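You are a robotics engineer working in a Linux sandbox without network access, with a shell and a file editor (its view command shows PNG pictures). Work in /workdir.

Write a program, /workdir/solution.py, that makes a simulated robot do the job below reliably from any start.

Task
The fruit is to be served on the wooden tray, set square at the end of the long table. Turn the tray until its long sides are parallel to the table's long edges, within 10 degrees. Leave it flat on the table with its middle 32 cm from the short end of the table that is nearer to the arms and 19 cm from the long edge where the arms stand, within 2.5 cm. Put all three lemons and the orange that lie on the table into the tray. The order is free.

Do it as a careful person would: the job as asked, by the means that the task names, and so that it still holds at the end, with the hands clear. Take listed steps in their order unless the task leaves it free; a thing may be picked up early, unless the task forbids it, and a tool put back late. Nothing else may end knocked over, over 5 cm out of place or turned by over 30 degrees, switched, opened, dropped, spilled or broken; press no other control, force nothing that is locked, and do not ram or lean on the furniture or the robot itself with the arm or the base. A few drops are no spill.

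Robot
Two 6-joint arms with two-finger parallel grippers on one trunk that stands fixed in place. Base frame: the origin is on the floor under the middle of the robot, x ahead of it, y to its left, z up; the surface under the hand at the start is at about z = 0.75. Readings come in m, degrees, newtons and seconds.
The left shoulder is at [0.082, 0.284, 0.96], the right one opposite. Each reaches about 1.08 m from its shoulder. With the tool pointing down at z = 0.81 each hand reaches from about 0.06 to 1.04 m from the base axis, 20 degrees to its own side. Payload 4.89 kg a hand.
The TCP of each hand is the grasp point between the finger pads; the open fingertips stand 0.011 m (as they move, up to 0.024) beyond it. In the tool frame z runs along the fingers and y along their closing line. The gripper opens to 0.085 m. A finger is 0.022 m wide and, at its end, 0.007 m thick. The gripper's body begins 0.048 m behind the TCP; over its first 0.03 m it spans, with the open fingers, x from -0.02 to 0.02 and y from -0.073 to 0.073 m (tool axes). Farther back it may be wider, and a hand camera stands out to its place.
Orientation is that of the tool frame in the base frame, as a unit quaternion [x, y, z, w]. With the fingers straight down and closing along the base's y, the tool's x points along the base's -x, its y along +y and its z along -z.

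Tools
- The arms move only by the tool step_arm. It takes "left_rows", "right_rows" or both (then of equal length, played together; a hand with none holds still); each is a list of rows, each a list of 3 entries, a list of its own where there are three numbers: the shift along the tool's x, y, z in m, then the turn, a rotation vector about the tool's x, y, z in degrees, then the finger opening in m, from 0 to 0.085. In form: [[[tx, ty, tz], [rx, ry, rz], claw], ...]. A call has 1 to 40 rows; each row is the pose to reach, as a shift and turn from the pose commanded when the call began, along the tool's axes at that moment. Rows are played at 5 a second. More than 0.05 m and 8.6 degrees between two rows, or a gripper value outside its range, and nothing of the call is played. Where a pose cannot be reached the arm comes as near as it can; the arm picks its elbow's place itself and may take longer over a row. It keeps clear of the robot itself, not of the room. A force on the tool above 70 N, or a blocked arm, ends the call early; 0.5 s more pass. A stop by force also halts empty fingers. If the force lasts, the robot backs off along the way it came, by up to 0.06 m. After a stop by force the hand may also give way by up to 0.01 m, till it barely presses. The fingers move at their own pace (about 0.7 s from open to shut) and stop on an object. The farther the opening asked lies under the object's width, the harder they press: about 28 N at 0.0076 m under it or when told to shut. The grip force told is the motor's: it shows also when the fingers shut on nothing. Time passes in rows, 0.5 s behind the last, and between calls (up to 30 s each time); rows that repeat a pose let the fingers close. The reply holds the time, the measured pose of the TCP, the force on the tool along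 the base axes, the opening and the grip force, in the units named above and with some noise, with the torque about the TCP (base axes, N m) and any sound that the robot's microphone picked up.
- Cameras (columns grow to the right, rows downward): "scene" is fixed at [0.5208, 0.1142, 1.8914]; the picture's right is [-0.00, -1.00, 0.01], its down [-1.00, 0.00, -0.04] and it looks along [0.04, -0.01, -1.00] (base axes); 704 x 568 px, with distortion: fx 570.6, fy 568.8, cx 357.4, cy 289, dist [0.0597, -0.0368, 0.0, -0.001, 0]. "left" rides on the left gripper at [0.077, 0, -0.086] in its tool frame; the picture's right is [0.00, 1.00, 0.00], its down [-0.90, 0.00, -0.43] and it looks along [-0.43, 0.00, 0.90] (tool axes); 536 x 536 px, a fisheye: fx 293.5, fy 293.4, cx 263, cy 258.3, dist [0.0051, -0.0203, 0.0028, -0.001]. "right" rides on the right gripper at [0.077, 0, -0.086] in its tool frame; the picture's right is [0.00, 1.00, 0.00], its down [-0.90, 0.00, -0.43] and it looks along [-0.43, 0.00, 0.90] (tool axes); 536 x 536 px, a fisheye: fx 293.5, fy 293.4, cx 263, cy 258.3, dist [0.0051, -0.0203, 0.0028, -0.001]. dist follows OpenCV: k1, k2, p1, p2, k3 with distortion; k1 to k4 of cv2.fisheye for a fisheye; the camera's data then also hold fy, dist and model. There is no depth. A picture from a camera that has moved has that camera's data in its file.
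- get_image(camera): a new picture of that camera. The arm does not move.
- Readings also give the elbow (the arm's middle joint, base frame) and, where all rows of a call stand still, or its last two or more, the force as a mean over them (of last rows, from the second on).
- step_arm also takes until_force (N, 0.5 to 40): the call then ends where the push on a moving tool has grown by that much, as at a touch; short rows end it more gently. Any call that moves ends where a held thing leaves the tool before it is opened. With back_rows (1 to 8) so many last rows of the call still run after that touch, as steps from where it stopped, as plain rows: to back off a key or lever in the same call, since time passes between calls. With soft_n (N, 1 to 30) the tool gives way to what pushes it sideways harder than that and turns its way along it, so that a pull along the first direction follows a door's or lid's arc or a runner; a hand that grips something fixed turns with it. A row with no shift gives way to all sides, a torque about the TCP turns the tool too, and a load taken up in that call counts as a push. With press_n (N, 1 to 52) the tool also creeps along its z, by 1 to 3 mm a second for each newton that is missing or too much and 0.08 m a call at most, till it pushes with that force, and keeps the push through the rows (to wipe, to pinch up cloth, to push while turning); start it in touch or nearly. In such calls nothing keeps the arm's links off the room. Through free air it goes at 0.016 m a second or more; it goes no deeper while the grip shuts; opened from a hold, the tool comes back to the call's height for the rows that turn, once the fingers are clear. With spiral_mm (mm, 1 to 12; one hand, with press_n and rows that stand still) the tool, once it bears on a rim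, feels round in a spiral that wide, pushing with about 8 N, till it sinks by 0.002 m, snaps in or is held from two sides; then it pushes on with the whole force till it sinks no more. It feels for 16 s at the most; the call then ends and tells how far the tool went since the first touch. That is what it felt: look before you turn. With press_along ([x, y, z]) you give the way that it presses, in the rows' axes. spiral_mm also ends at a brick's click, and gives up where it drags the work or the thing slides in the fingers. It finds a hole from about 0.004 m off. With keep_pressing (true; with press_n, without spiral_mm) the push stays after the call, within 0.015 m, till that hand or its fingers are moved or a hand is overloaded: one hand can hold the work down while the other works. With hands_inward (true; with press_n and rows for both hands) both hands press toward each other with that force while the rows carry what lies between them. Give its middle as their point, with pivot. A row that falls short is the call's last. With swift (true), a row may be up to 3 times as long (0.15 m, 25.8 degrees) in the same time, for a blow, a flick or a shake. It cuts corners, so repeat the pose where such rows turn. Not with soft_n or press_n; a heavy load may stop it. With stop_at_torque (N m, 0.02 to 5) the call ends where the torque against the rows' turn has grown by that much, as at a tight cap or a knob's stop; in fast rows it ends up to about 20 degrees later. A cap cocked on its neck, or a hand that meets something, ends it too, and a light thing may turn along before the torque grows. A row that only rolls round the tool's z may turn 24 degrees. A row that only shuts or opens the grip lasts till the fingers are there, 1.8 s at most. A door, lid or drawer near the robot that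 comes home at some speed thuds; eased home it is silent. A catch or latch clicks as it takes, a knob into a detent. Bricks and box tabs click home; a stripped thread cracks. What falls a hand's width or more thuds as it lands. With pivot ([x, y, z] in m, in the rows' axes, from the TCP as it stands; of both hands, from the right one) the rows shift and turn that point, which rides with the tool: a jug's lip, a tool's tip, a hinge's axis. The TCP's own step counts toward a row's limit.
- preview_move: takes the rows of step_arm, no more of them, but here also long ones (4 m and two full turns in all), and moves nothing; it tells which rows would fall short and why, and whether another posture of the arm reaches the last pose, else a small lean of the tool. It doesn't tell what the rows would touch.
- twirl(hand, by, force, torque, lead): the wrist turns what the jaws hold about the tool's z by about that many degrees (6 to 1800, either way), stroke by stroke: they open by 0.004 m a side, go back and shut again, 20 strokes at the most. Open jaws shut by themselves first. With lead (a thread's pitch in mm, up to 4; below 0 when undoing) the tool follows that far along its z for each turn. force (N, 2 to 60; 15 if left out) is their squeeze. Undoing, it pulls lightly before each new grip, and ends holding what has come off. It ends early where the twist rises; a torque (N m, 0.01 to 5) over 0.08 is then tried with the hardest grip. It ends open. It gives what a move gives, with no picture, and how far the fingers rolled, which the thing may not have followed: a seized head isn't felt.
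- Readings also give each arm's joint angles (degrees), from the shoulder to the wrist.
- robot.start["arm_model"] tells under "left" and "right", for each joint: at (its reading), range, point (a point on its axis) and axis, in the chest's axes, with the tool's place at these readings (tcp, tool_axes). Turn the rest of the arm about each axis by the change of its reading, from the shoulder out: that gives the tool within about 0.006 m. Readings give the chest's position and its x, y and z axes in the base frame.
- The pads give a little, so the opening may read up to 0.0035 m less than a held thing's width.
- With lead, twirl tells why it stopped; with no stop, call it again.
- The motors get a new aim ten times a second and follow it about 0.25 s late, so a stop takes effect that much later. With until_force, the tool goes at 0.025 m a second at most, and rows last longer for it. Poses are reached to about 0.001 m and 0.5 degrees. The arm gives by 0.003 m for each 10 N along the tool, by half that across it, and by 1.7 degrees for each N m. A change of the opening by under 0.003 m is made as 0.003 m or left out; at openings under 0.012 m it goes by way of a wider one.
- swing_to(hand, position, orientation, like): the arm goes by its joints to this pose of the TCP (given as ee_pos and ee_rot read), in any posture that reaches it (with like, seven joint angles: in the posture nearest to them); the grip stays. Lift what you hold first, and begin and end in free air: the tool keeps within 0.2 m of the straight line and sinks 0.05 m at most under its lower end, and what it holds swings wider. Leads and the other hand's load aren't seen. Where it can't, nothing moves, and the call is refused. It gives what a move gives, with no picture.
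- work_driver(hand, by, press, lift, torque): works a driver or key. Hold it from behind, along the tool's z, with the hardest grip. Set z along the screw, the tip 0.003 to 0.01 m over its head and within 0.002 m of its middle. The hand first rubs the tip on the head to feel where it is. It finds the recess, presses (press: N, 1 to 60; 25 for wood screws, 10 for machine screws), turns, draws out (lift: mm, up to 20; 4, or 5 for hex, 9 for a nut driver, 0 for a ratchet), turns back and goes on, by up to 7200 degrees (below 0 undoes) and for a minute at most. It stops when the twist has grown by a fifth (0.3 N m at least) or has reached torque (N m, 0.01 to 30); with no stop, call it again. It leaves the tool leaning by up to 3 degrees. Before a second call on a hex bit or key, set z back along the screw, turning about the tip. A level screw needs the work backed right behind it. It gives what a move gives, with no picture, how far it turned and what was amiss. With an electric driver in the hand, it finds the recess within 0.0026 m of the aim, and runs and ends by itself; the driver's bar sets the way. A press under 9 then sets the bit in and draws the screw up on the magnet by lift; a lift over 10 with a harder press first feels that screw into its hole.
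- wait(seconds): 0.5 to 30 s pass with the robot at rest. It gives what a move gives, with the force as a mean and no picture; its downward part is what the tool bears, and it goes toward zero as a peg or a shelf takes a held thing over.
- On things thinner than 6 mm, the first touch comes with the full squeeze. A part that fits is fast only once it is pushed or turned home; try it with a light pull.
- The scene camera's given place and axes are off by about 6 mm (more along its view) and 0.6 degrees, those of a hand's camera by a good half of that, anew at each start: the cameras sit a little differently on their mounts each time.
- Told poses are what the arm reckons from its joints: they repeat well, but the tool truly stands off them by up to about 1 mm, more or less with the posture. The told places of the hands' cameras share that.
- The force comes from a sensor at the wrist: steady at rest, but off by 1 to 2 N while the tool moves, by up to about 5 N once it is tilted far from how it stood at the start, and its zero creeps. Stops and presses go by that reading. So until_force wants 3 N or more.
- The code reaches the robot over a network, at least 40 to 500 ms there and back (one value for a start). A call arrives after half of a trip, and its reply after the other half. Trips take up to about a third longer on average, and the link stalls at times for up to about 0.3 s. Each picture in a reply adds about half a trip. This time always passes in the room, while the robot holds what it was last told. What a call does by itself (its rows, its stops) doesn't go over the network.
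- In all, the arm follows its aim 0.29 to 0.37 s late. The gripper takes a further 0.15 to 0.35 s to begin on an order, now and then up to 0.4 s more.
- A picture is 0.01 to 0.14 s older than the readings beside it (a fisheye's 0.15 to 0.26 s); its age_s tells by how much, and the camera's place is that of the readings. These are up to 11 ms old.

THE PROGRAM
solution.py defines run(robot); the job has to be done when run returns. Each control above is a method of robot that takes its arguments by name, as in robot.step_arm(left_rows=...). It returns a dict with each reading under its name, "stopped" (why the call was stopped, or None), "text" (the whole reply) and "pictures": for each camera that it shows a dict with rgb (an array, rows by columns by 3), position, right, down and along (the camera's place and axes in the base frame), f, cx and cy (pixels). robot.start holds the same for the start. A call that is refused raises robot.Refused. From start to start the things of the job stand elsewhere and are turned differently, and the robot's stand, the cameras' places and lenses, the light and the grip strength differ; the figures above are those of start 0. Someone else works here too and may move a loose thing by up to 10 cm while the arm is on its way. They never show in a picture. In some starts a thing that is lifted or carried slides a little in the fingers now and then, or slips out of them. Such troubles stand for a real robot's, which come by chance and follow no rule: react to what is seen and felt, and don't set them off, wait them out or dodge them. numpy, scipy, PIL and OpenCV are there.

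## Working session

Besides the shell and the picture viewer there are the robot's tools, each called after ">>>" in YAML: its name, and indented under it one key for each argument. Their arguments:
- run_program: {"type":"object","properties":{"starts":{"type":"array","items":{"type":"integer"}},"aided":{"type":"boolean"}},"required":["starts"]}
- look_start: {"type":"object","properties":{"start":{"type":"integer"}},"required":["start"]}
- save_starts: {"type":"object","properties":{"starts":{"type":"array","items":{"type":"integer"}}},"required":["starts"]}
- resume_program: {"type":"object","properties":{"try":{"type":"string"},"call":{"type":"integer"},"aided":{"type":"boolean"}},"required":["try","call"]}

Start 0 reads:
time: 0.0
left_ee_pos: [0.5725, 0.365, 0.9916]
left_ee_rot: [0.0, 1.0, 0.0, 0.0]
left_ft_force: [0.0, 0.0, 0.0]
left_wrist_torque: [0.0, 0.0, 0.0]
left_finger_gap: 0.0851
left_grasp_force: 0.0
left_joint angles: [-9.0, 4.8, 0.0, 107.7, 112.5, 90.0, -9.0]
left_elbow: [0.0961, 0.419, 1.384]
right_ee_pos: [0.6632, -0.2356, 1.0663]
right_ee_rot: [0.0, 1.0, 0.0, 0.0]
right_ft_force: [0.0, 0.0, 0.0]
right_wrist_torque: [0.0, 0.0, 0.0]
right_finger_gap: 0.0851
right_grasp_force: 0.0
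right_joint angles: [4.8, 17.6, 0.0, 80.6, 98.3, 90.0, 4.8]
right_elbow: [0.1879, -0.402, 1.3651]
chest position: [0.0001, 0.0002, 0.9599]
chest axes: [[1.0, -0.0002, 0.0], [0.0002, 1.0, 0.0], [0.0, 0.0, 1.0]]
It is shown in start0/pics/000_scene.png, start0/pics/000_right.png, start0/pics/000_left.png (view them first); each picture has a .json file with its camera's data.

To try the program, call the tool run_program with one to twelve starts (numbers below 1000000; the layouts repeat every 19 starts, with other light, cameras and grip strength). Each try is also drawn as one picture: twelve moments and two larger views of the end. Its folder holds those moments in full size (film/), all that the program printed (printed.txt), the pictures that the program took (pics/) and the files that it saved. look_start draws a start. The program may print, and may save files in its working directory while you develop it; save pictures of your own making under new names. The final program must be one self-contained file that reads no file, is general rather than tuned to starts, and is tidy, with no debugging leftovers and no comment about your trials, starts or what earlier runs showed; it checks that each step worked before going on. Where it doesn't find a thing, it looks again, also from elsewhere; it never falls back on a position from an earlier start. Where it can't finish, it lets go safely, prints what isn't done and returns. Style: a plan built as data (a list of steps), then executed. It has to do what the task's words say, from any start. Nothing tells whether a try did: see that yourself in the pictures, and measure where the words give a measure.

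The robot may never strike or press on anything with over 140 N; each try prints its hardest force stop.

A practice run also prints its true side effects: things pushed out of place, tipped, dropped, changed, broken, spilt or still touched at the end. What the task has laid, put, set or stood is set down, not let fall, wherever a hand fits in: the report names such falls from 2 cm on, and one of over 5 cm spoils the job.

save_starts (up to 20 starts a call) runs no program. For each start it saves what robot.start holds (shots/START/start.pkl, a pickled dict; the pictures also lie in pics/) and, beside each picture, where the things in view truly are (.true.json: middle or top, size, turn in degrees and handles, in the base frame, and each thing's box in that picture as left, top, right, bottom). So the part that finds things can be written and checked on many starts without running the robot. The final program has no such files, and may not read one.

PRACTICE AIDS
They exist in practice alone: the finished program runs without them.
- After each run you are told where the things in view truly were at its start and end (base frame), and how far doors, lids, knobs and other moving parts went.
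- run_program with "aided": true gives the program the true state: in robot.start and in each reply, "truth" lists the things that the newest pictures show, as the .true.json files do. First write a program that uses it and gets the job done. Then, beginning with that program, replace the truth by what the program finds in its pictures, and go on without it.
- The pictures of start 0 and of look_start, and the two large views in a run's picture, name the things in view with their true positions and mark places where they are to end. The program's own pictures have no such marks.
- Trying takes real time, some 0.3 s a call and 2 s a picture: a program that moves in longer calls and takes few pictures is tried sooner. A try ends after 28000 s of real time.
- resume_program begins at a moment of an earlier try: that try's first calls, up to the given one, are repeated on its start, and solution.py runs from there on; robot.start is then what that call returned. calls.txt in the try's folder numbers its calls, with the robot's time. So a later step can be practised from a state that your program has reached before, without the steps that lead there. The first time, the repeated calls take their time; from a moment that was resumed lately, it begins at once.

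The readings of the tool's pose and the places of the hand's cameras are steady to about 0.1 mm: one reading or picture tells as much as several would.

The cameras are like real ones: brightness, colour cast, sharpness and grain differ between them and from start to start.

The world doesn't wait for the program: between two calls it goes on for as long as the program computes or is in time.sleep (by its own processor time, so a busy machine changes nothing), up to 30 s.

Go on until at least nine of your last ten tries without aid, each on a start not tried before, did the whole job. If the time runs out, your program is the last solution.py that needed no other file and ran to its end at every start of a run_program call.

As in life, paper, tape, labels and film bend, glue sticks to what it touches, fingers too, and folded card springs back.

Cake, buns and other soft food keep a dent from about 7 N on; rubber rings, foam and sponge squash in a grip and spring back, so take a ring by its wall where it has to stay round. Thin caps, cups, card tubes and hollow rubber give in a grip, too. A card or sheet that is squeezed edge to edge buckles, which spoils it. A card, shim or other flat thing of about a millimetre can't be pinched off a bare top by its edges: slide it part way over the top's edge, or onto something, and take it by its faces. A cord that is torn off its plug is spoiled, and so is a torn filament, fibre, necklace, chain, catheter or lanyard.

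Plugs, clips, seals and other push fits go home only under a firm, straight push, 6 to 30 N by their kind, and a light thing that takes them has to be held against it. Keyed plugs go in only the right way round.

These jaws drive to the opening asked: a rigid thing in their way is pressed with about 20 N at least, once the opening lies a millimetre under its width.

```bash
cd /workdir; ls -laR . | head -50; cat start0/pics/*.json
```

```text
.:
total 16
drwxr-xr-x  4 agent agent 4096 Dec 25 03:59 .
drwxr-xr-x 22 root  root  4096 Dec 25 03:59 ..
drwxr-xr-x  2 agent agent 4096 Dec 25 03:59 pics
drwxr-xr-x  3 agent agent 4096 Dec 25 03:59 start0

./pics:
total 8
drwxr-xr-x 2 agent agent 4096 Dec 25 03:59 .
drwxr-xr-x 4 agent agent 4096 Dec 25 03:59 ..

./start0:
total 12
drwxr-xr-x 3 agent agent 4096 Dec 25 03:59 .
drwxr-xr-x 4 agent agent 4096 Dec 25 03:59 ..
drwxr-xr-x 2 agent agent 4096 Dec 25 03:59 pics

./start0/pics:
total 1360
drwxr-xr-x 2 agent agent   4096 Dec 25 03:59 .
drwxr-xr-x 3 agent agent   4096 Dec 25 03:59 ..
-rw-r--r-- 1 agent agent    272 Jan  1  1970 000_left.json
-rw-r--r-- 1 agent agent 424414 Jan  1  1970 000_left.png
-rw-r--r-- 1 agent agent    274 Jan  1  1970 000_right.json
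-rw-r--r-- 1 agent agent 415223 Jan  1  1970 000_right.png
-rw-r--r-- 1 agent agent    271 Jan  1  1970 000_scene.json
-rw-r--r-- 1 agent agent 524378 Jan  1  1970 000_scene.png
{"position": [0.496, 0.3655, 1.0793], "right": [0.0011, 1.0, -0.0009], "down": [0.9025, -0.0006, 0.4306], "along": [0.4306, -0.0012, -0.9025], "f": 293.5, "cx": 263.0, "cy": 258.3, "fy": 293.4, "dist": [0.0051, -0.0203, 0.0028, -0.001], "model": "fisheye", "age_s": 0.189}{"position": [0.5865, -0.2353, 1.1528], "right": [0.0009, 1.0, -0.0009], "down": [0.9027, -0.0004, 0.4303], "along": [0.4303, -0.0012, -0.9027], "f": 293.5, "cx": 263.0, "cy": 258.3, "fy": 293.4, "dist": [0.0051, -0.0203, 0.0028, -0.001], "model": "fisheye", "age_s": 0.239}{"position": [0.5208, 0.1142, 1.8914], "right": [-0.0002, -1.0, 0.0061], "down": [-0.9991, 0.0, -0.0414], "along": [0.0414, -0.0061, -0.9991], "f": 570.6, "cx": 357.4, "cy": 289.0, "fy": 568.8, "dist": [0.0597, -0.0368, 0.0, -0.001, 0], "model": "radial", "age_s": 0.089}
```

View /workdir/start0/pics/000_scene.png

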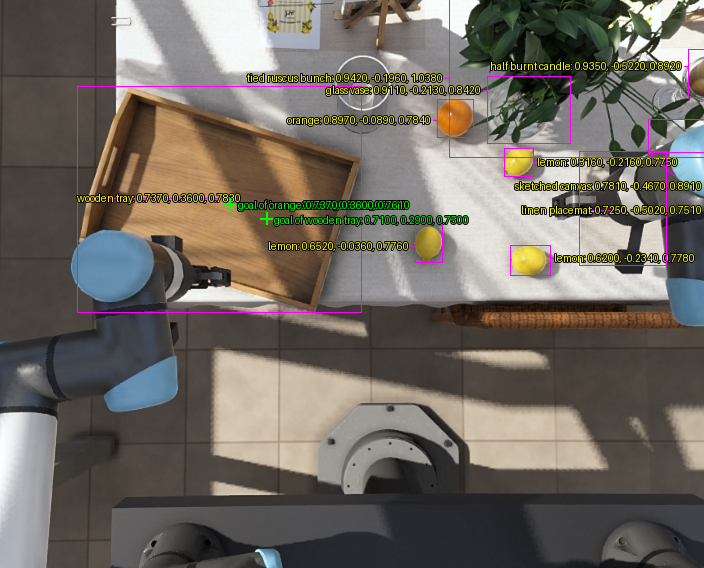

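View /workdir/start0/pics/000_left.png

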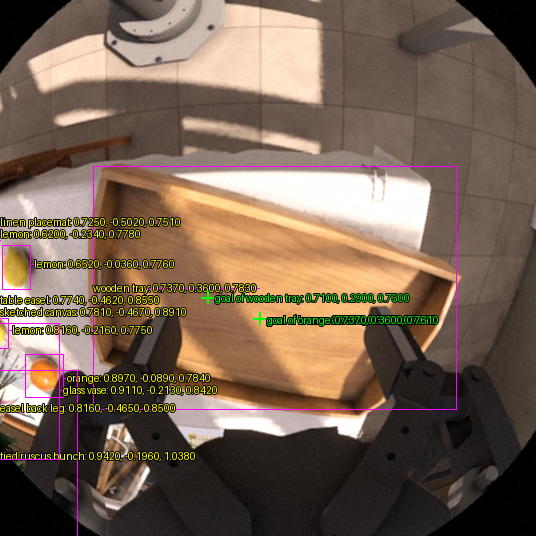

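View /workdir/start0/pics/000_right.png

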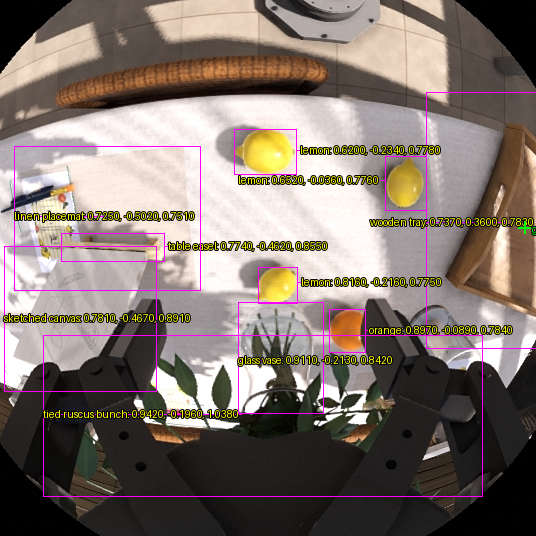

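>>> save_starts:
  starts: [0,1,2,3,4,5,6,7,8,9,10,11,12,13,14,15,16,17,18]

```text
shots/0: start.pkl, pics/000_scene.true.json, pics/000_right.true.json, pics/000_left.true.json
shots/1: start.pkl, pics/000_scene.true.json, pics/000_right.true.json, pics/000_left.true.json
shots/2: start.pkl, pics/000_scene.true.json, pics/000_right.true.json, pics/000_left.true.json
shots/3: start.pkl, pics/000_scene.true.json, pics/000_right.true.json, pics/000_left.true.json
shots/4: start.pkl, pics/000_scene.true.json, pics/000_right.true.json, pics/000_left.true.json
shots/5: start.pkl, pics/000_scene.true.json, pics/000_right.true.json, pics/000_left.true.json
shots/6: start.pkl, pics/000_scene.true.json, pics/000_right.true.json, pics/000_left.true.json
shots/7: start.pkl, pics/000_scene.true.json, pics/000_right.true.json, pics/000_left.true.json
shots/8: start.pkl, pics/000_scene.true.json, pics/000_right.true.json, pics/000_left.true.json
shots/9: start.pkl, pics/000_scene.true.json, pics/000_right.true.json, pics/000_left.true.json
shots/10: start.pkl, pics/000_scene.true.json, pics/000_right.true.json, pics/000_left.true.json
shots/11: start.pkl, pics/000_scene.true.json, pics/000_right.true.json, pics/000_left.true.json
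shots/12: start.pkl, pics/000_scene.true.json, pics/000_right.true.json, pics/000_left.true.json
shots/13: start.pkl, pics/000_scene.true.json, pics/000_right.true.json, pics/000_left.true.json
shots/14: start.pkl, pics/000_scene.true.json, pics/000_right.true.json, pics/000_left.true.json
shots/15: start.pkl, pics/000_scene.true.json, pics/000_right.true.json, pics/000_left.true.json
shots/16: start.pkl, pics/000_scene.true.json, pics/000_right.true.json, pics/000_left.true.json
shots/17: start.pkl, pics/000_scene.true.json, pics/000_right.true.json, pics/000_left.true.json
shots/18: start.pkl, pics/000_scene.true.json, pics/000_right.true.json, pics/000_left.true.json
```

```bash
cd /workdir; nproc; free -g; python3 -c "import cv2,scipy,numpy,sys;print(cv2.__version__,scipy.__version__,numpy.__version__,sys.version)"; pip list 2>/dev/null | head -50
```

```text
2
               total        used        free      shared  buff/cache   available
Mem:               3           0           3           0           0           3
Swap:              0           0           0
4.12.0 1.16.1 2.3.5 3.13.15 (main, Aug  5 2026, 12:25:43) [GCC 15.3.0]
```

```bash
cd /workdir; ls shots/0 shots/0/pics; cat shots/0/pics/000_scene.true.json; echo; python3 -c "
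import pickle
s=pickle.load(open('shots/0/start.pkl','rb'))
for k,v in s.items():
    if k=='pictures':
        for c,p in v.items():
            print(c,{a:(b if a!='rgb' else b.shape) for a,b in p.items()})
    else: print(k,':',v)
"
```

```text
shots/0:
pics
start.pkl

shots/0/pics:
000_left.json
000_left.png
000_left.true.json
000_right.json
000_right.png
000_right.true.json
000_scene.json
000_scene.png
000_scene.true.json
{"time_s": 0.0, "things": [{"name": "wooden tray", "centre": [0.737, 0.36, 0.783], "size": [0.46, 0.31, 0.062], "yaw": -107.0, "tilt": 0, "foot_top_z": [0.75, 0.815], "handles": [[0.802, 0.574, 0.809], [0.671, 0.145, 0.806]], "box": [77, 86, 361, 312]}, {"name": "table end", "top": [0.69, 0.2, 0.75], "size": [0.5, 0.24], "yaw": -90.0}, {"name": "lemon", "centre": [0.816, -0.216, 0.775], "size": [0.066, 0.05, 0.05], "yaw": -50.0, "tilt": 0, "foot_top_z": [0.75, 0.8], "box": [504, 148, 533, 176]}, {"name": "tray", "top": [0.737, 0.36, 0.761], "size": [0.428, 0.278], "yaw": -107.0}, {"name": "lemon", "centre": [0.652, -0.036, 0.776], "size": [0.069, 0.052, 0.052], "yaw": 176.0, "tilt": 0, "foot_top_z": [0.75, 0.802], "box": [415, 225, 442, 262]}, {"name": "lemon", "centre": [0.62, -0.234, 0.778], "size": [0.072, 0.056, 0.056], "yaw": -90.0, "tilt": 0, "foot_top_z": [0.75, 0.806], "box": [510, 245, 550, 275]}, {"name": "orange", "centre": [0.897, -0.089, 0.784], "size": [0.069, 0.069, 0.069], "yaw": -123.0, "tilt": 3, "foot_top_z": [0.748, 0.821], "box": [437, 99, 473, 137]}, {"name": "tied ruscus bunch", "centre": [0.942, -0.196, 1.038], "size": [0.426, 0.366, 0.56], "yaw": -90.0, "tilt": 0, "foot_top_z": [0.758, 1.319], "box": [449, -4, 717, 157]}, {"name": "sketched canvas", "centre": [0.781, -0.467, 0.891], "size": [0.143, 0.014, 0.188], "yaw": -94.0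, "tilt": 21, "foot_top_z": [0.801, 0.981], "box": [648, 119, 711, 152]}, {"name": "table easel", "centre": [0.774, -0.462, 0.855], "size": [0.172, 0.077, 0.208], "yaw": -94.0, "tilt": 0, "foot_top_z": [0.751, 0.959]}, {"name": "easel back leg", "centre": [0.816, -0.465, 0.85], "handles": [[0.83, -0.466, 0.792]], "moves": "turns", "axis": [-0.06, -1.0, 0.0], "pivot": [0.801, -0.464, 0.937], "now": 26.0, "shut_open": [0.0, 26.0]}, {"name": "glass vase", "centre": [0.911, -0.213, 0.842], "size": [0.119, 0.116, 0.184], "yaw": -90.0, "tilt": 0, "foot_top_z": [0.75, 0.934], "box": [487, 76, 570, 143]}, {"name": "linen placemat", "centre": [0.725, -0.502, 0.751], "corners": [[0.839, -0.661, 0.751], [0.837, -0.341, 0.751], [0.611, -0.343, 0.751], [0.613, -0.663, 0.751]], "top_z": 0.751, "own_corners": [[0.611, -0.343, 0.751], [0.613, -0.663, 0.751], [0.839, -0.661, 0.751], [0.837, -0.341, 0.751]], "lies_open": 1.0, "box": [579, 151, 666, 265]}, {"name": "half burnt candle", "centre": [0.935, -0.522, 0.892], "size": [0.065, 0.065, 0.061], "yaw": -70.0, "tilt": 0, "foot_top_z": [0.862, 0.923], "box": [688, 49, 720, 97]}]}
stopped : None
text : time: 0.0
left_ee_pos: [0.5725, 0.365, 0.9916]
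left_ee_rot: [0.0, 1.0, 0.0, 0.0]
left_ft_force: [0.0, 0.0, 0.0]
left_wrist_torque: [0.0, 0.0, 0.0]
left_finger_gap: 0.0851
left_grasp_force: 0.0
left_joint angles: [-9.0, 4.8, 0.0, 107.7, 112.5, 90.0, -9.0]
left_elbow: [0.0961, 0.419, 1.384]
right_ee_pos: [0.6632, -0.2356, 1.0663]
right_ee_rot: [0.0, 1.0, 0.0, 0.0]
right_ft_force: [0.0, 0.0, 0.0]
right_wrist_torque: [0.0, 0.0, 0.0]
right_finger_gap: 0.0851
right_grasp_force: 0.0
right_joint angles: [4.8, 17.6, 0.0, 80.6, 98.3, 90.0, 4.8]
right_elbow: [0.1879, -0.402, 1.3651]
chest position: [0.0001, 0.0002, 0.9599]
chest axes: [[1.0, -0.0002, 0.0], [0.0002, 1.0, 0.0], [0.0, 0.0, 1.0]]
time : 0.0
left_ee_pos : [0.5725, 0.365, 0.9916]
left_ee_rot : [0.0, 1.0, 0.0, 0.0]
left_ft_force : [0.0, 0.0, 0.0]
left_wrist_torque : [0.0, 0.0, 0.0]
left_finger_gap : 0.0851
left_grasp_force : 0.0
left_joint angles : [-9.0, 4.8, 0.0, 107.7, 112.5, 90.0, -9.0]
left_elbow : [0.0961, 0.419, 1.384]
right_ee_pos : [0.6632, -0.2356, 1.0663]
right_ee_rot : [0.0, 1.0, 0.0, 0.0]
right_ft_force : [0.0, 0.0, 0.0]
right_wrist_torque : [0.0, 0.0, 0.0]
right_finger_gap : 0.0851
right_grasp_force : 0.0
right_joint angles : [4.8, 17.6, 0.0, 80.6, 98.3, 90.0, 4.8]
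right_elbow : [0.1879, -0.402, 1.3651]
chest position : [0.0001, 0.0002, 0.9599]
chest axes : [[1.0, -0.0002, 0.0], [0.0002, 1.0, 0.0], [0.0, 0.0, 1.0]]
scene {'position': array([0.5208, 0.1142, 1.8914]), 'right': array([-2.0e-04, -1.0e+00,  6.1e-03]), 'down': array([-0.9991,  0.    , -0.0414]), 'along': array([ 0.0414, -0.0061, -0.9991]), 'f': 570.6, 'cx': 357.4, 'cy': 289.0, 'fy': 568.8, 'dist': array([ 0.0597, -0.0368,  0.    , -0.001 ,  0.    ]), 'model': 'radial', 'age_s': 0.089, 'rgb': (568, 704, 3)}
right {'position': array([ 0.5865, -0.2353,  1.1528]), 'right': array([ 9.e-04,  1.e+00, -9.e-04]), 'down': array([ 9.027e-01, -4.000e-04,  4.303e-01]), 'along': array([ 0.4303, -0.0012, -0.9027]), 'f': 293.5, 'cx': 263.0, 'cy': 258.3, 'fy': 293.4, 'dist': array([ 0.0051, -0.0203,  0.0028, -0.001 ]), 'model': 'fisheye', 'age_s': 0.239, 'rgb': (536, 536, 3)}
left {'position': array([0.496 , 0.3655, 1.0793]), 'right': array([ 1.1e-03,  1.0e+00, -9.0e-04]), 'down': array([ 9.025e-01, -6.000e-04,  4.306e-01]), 'along': array([ 0.4306, -0.0012, -0.9025]), 'f': 293.5, 'cx': 263.0, 'cy': 258.3, 'fy': 293.4, 'dist': array([ 0.0051, -0.0203,  0.0028, -0.001 ]), 'model': 'fisheye', 'age_s': 0.189, 'rgb': (536, 536, 3)}
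arm_model : {'left': {'at': [-8.98, 4.75, 0.0, 107.71, 112.45, 90.0, -9.0], 'range': [[-170.0, 170.0], [-95.0, 112.0], [0.0, 0.0], [2.0, 164.0], [-66.0, 273.0], [-170.0, 170.0], [-175.0, 175.0]], 'point': [[0.06, 0.42, 0.0], [0.0815, 0.2837, 0.0], [0.0815, 0.2837, 0.0], [0.0959, 0.4186, 0.4235], [0.4537, 0.4751, 0.2738], [0.4735, 0.3497, 0.2738], [0.5723, 0.3652, 0.1738]], 'axis': [[0.0, 0.0, -1.0], [-0.156, 0.9878, 0.0], [0.0, 0.0, 0.0], [-0.156, 0.9878, 0.0], [0.156, -0.9878, 0.0], [0.9878, 0.156, -0.0001], [0.0001, 0.0001, 1.0]], 'slides': [False, False, False, False, False, False, False], 'tcp': [0.5723, 0.3652, 0.0317], 'tool_axes': [[-1.0, 0.0005, 0.0001], [0.0005, 1.0, -0.0001], [-0.0001, -0.0001, -1.0]]}, 'right': {'at': [4.75, 17.64, 0.0, 80.64, 98.28, 90.01, 4.75], 'range': [[-170.0, 170.0], [-95.0, 112.0], [0.0, 0.0], [2.0, 164.0], [-66.0, 273.0], [-170.0, 170.0], [-175.0, 175.0]], 'point': [[0.06, -0.42, 0.0], [0.0486, -0.2825, 0.0], [0.0486, -0.2825, 0.0], [0.1878, -0.4024, 0.405], [0.5743, -0.3702, 0.3486], [0.5638, -0.2437, 0.3486], [0.6635, -0.2354, 0.2486]], 'axis': [[0.0, 0.0, 1.0], [-0.0829, 0.9966, 0.0], [0.0, 0.0, 0.0], [-0.0829, 0.9966, 0.0], [0.0829, -0.9966, 0.0], [-0.9966, -0.0829, 0.0], [0.0, -0.0002, -1.0]], 'slides': [False, False, False, False, False, False, False], 'tcp': [0.6635, -0.2354, 0.1065], 'tool_axes': [[-1.0, 0.0, 0.0], [0.0, 1.0, -0.0002], [0.0, -0.0002, -1.0]]}}
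```

```bash
cd /workdir; mkdir -p dev; cat > dev/mont.py <<'E'
import cv2,numpy as np,sys
def mont(ims,cols,scale=1):
    ims=[cv2.resize(i,None,fx=scale,fy=scale,interpolation=cv2.INTER_AREA) for i in ims]
    while len(ims)%cols: ims.append(np.zeros_like(ims[0]))
    return np.vstack([np.hstack(ims[i:i+cols]) for i in range(0,len(ims),cols)])
if __name__=='__main__':
    for k,rng in enumerate([range(0,6),range(6,12),range(12,19)]):
        ims=[]
        for s in rng:
            i=cv2.imread(f'shots/{s}/pics/000_scene.png');cv2.putText(i,str(s),(10,30),0,1,(0,0,255),2);ims.append(i)
        cv2.imwrite(f'dev/m{k}.png',mont(ims,3,0.9))
E
python3 dev/mont.py
```

```text
(no output)
```

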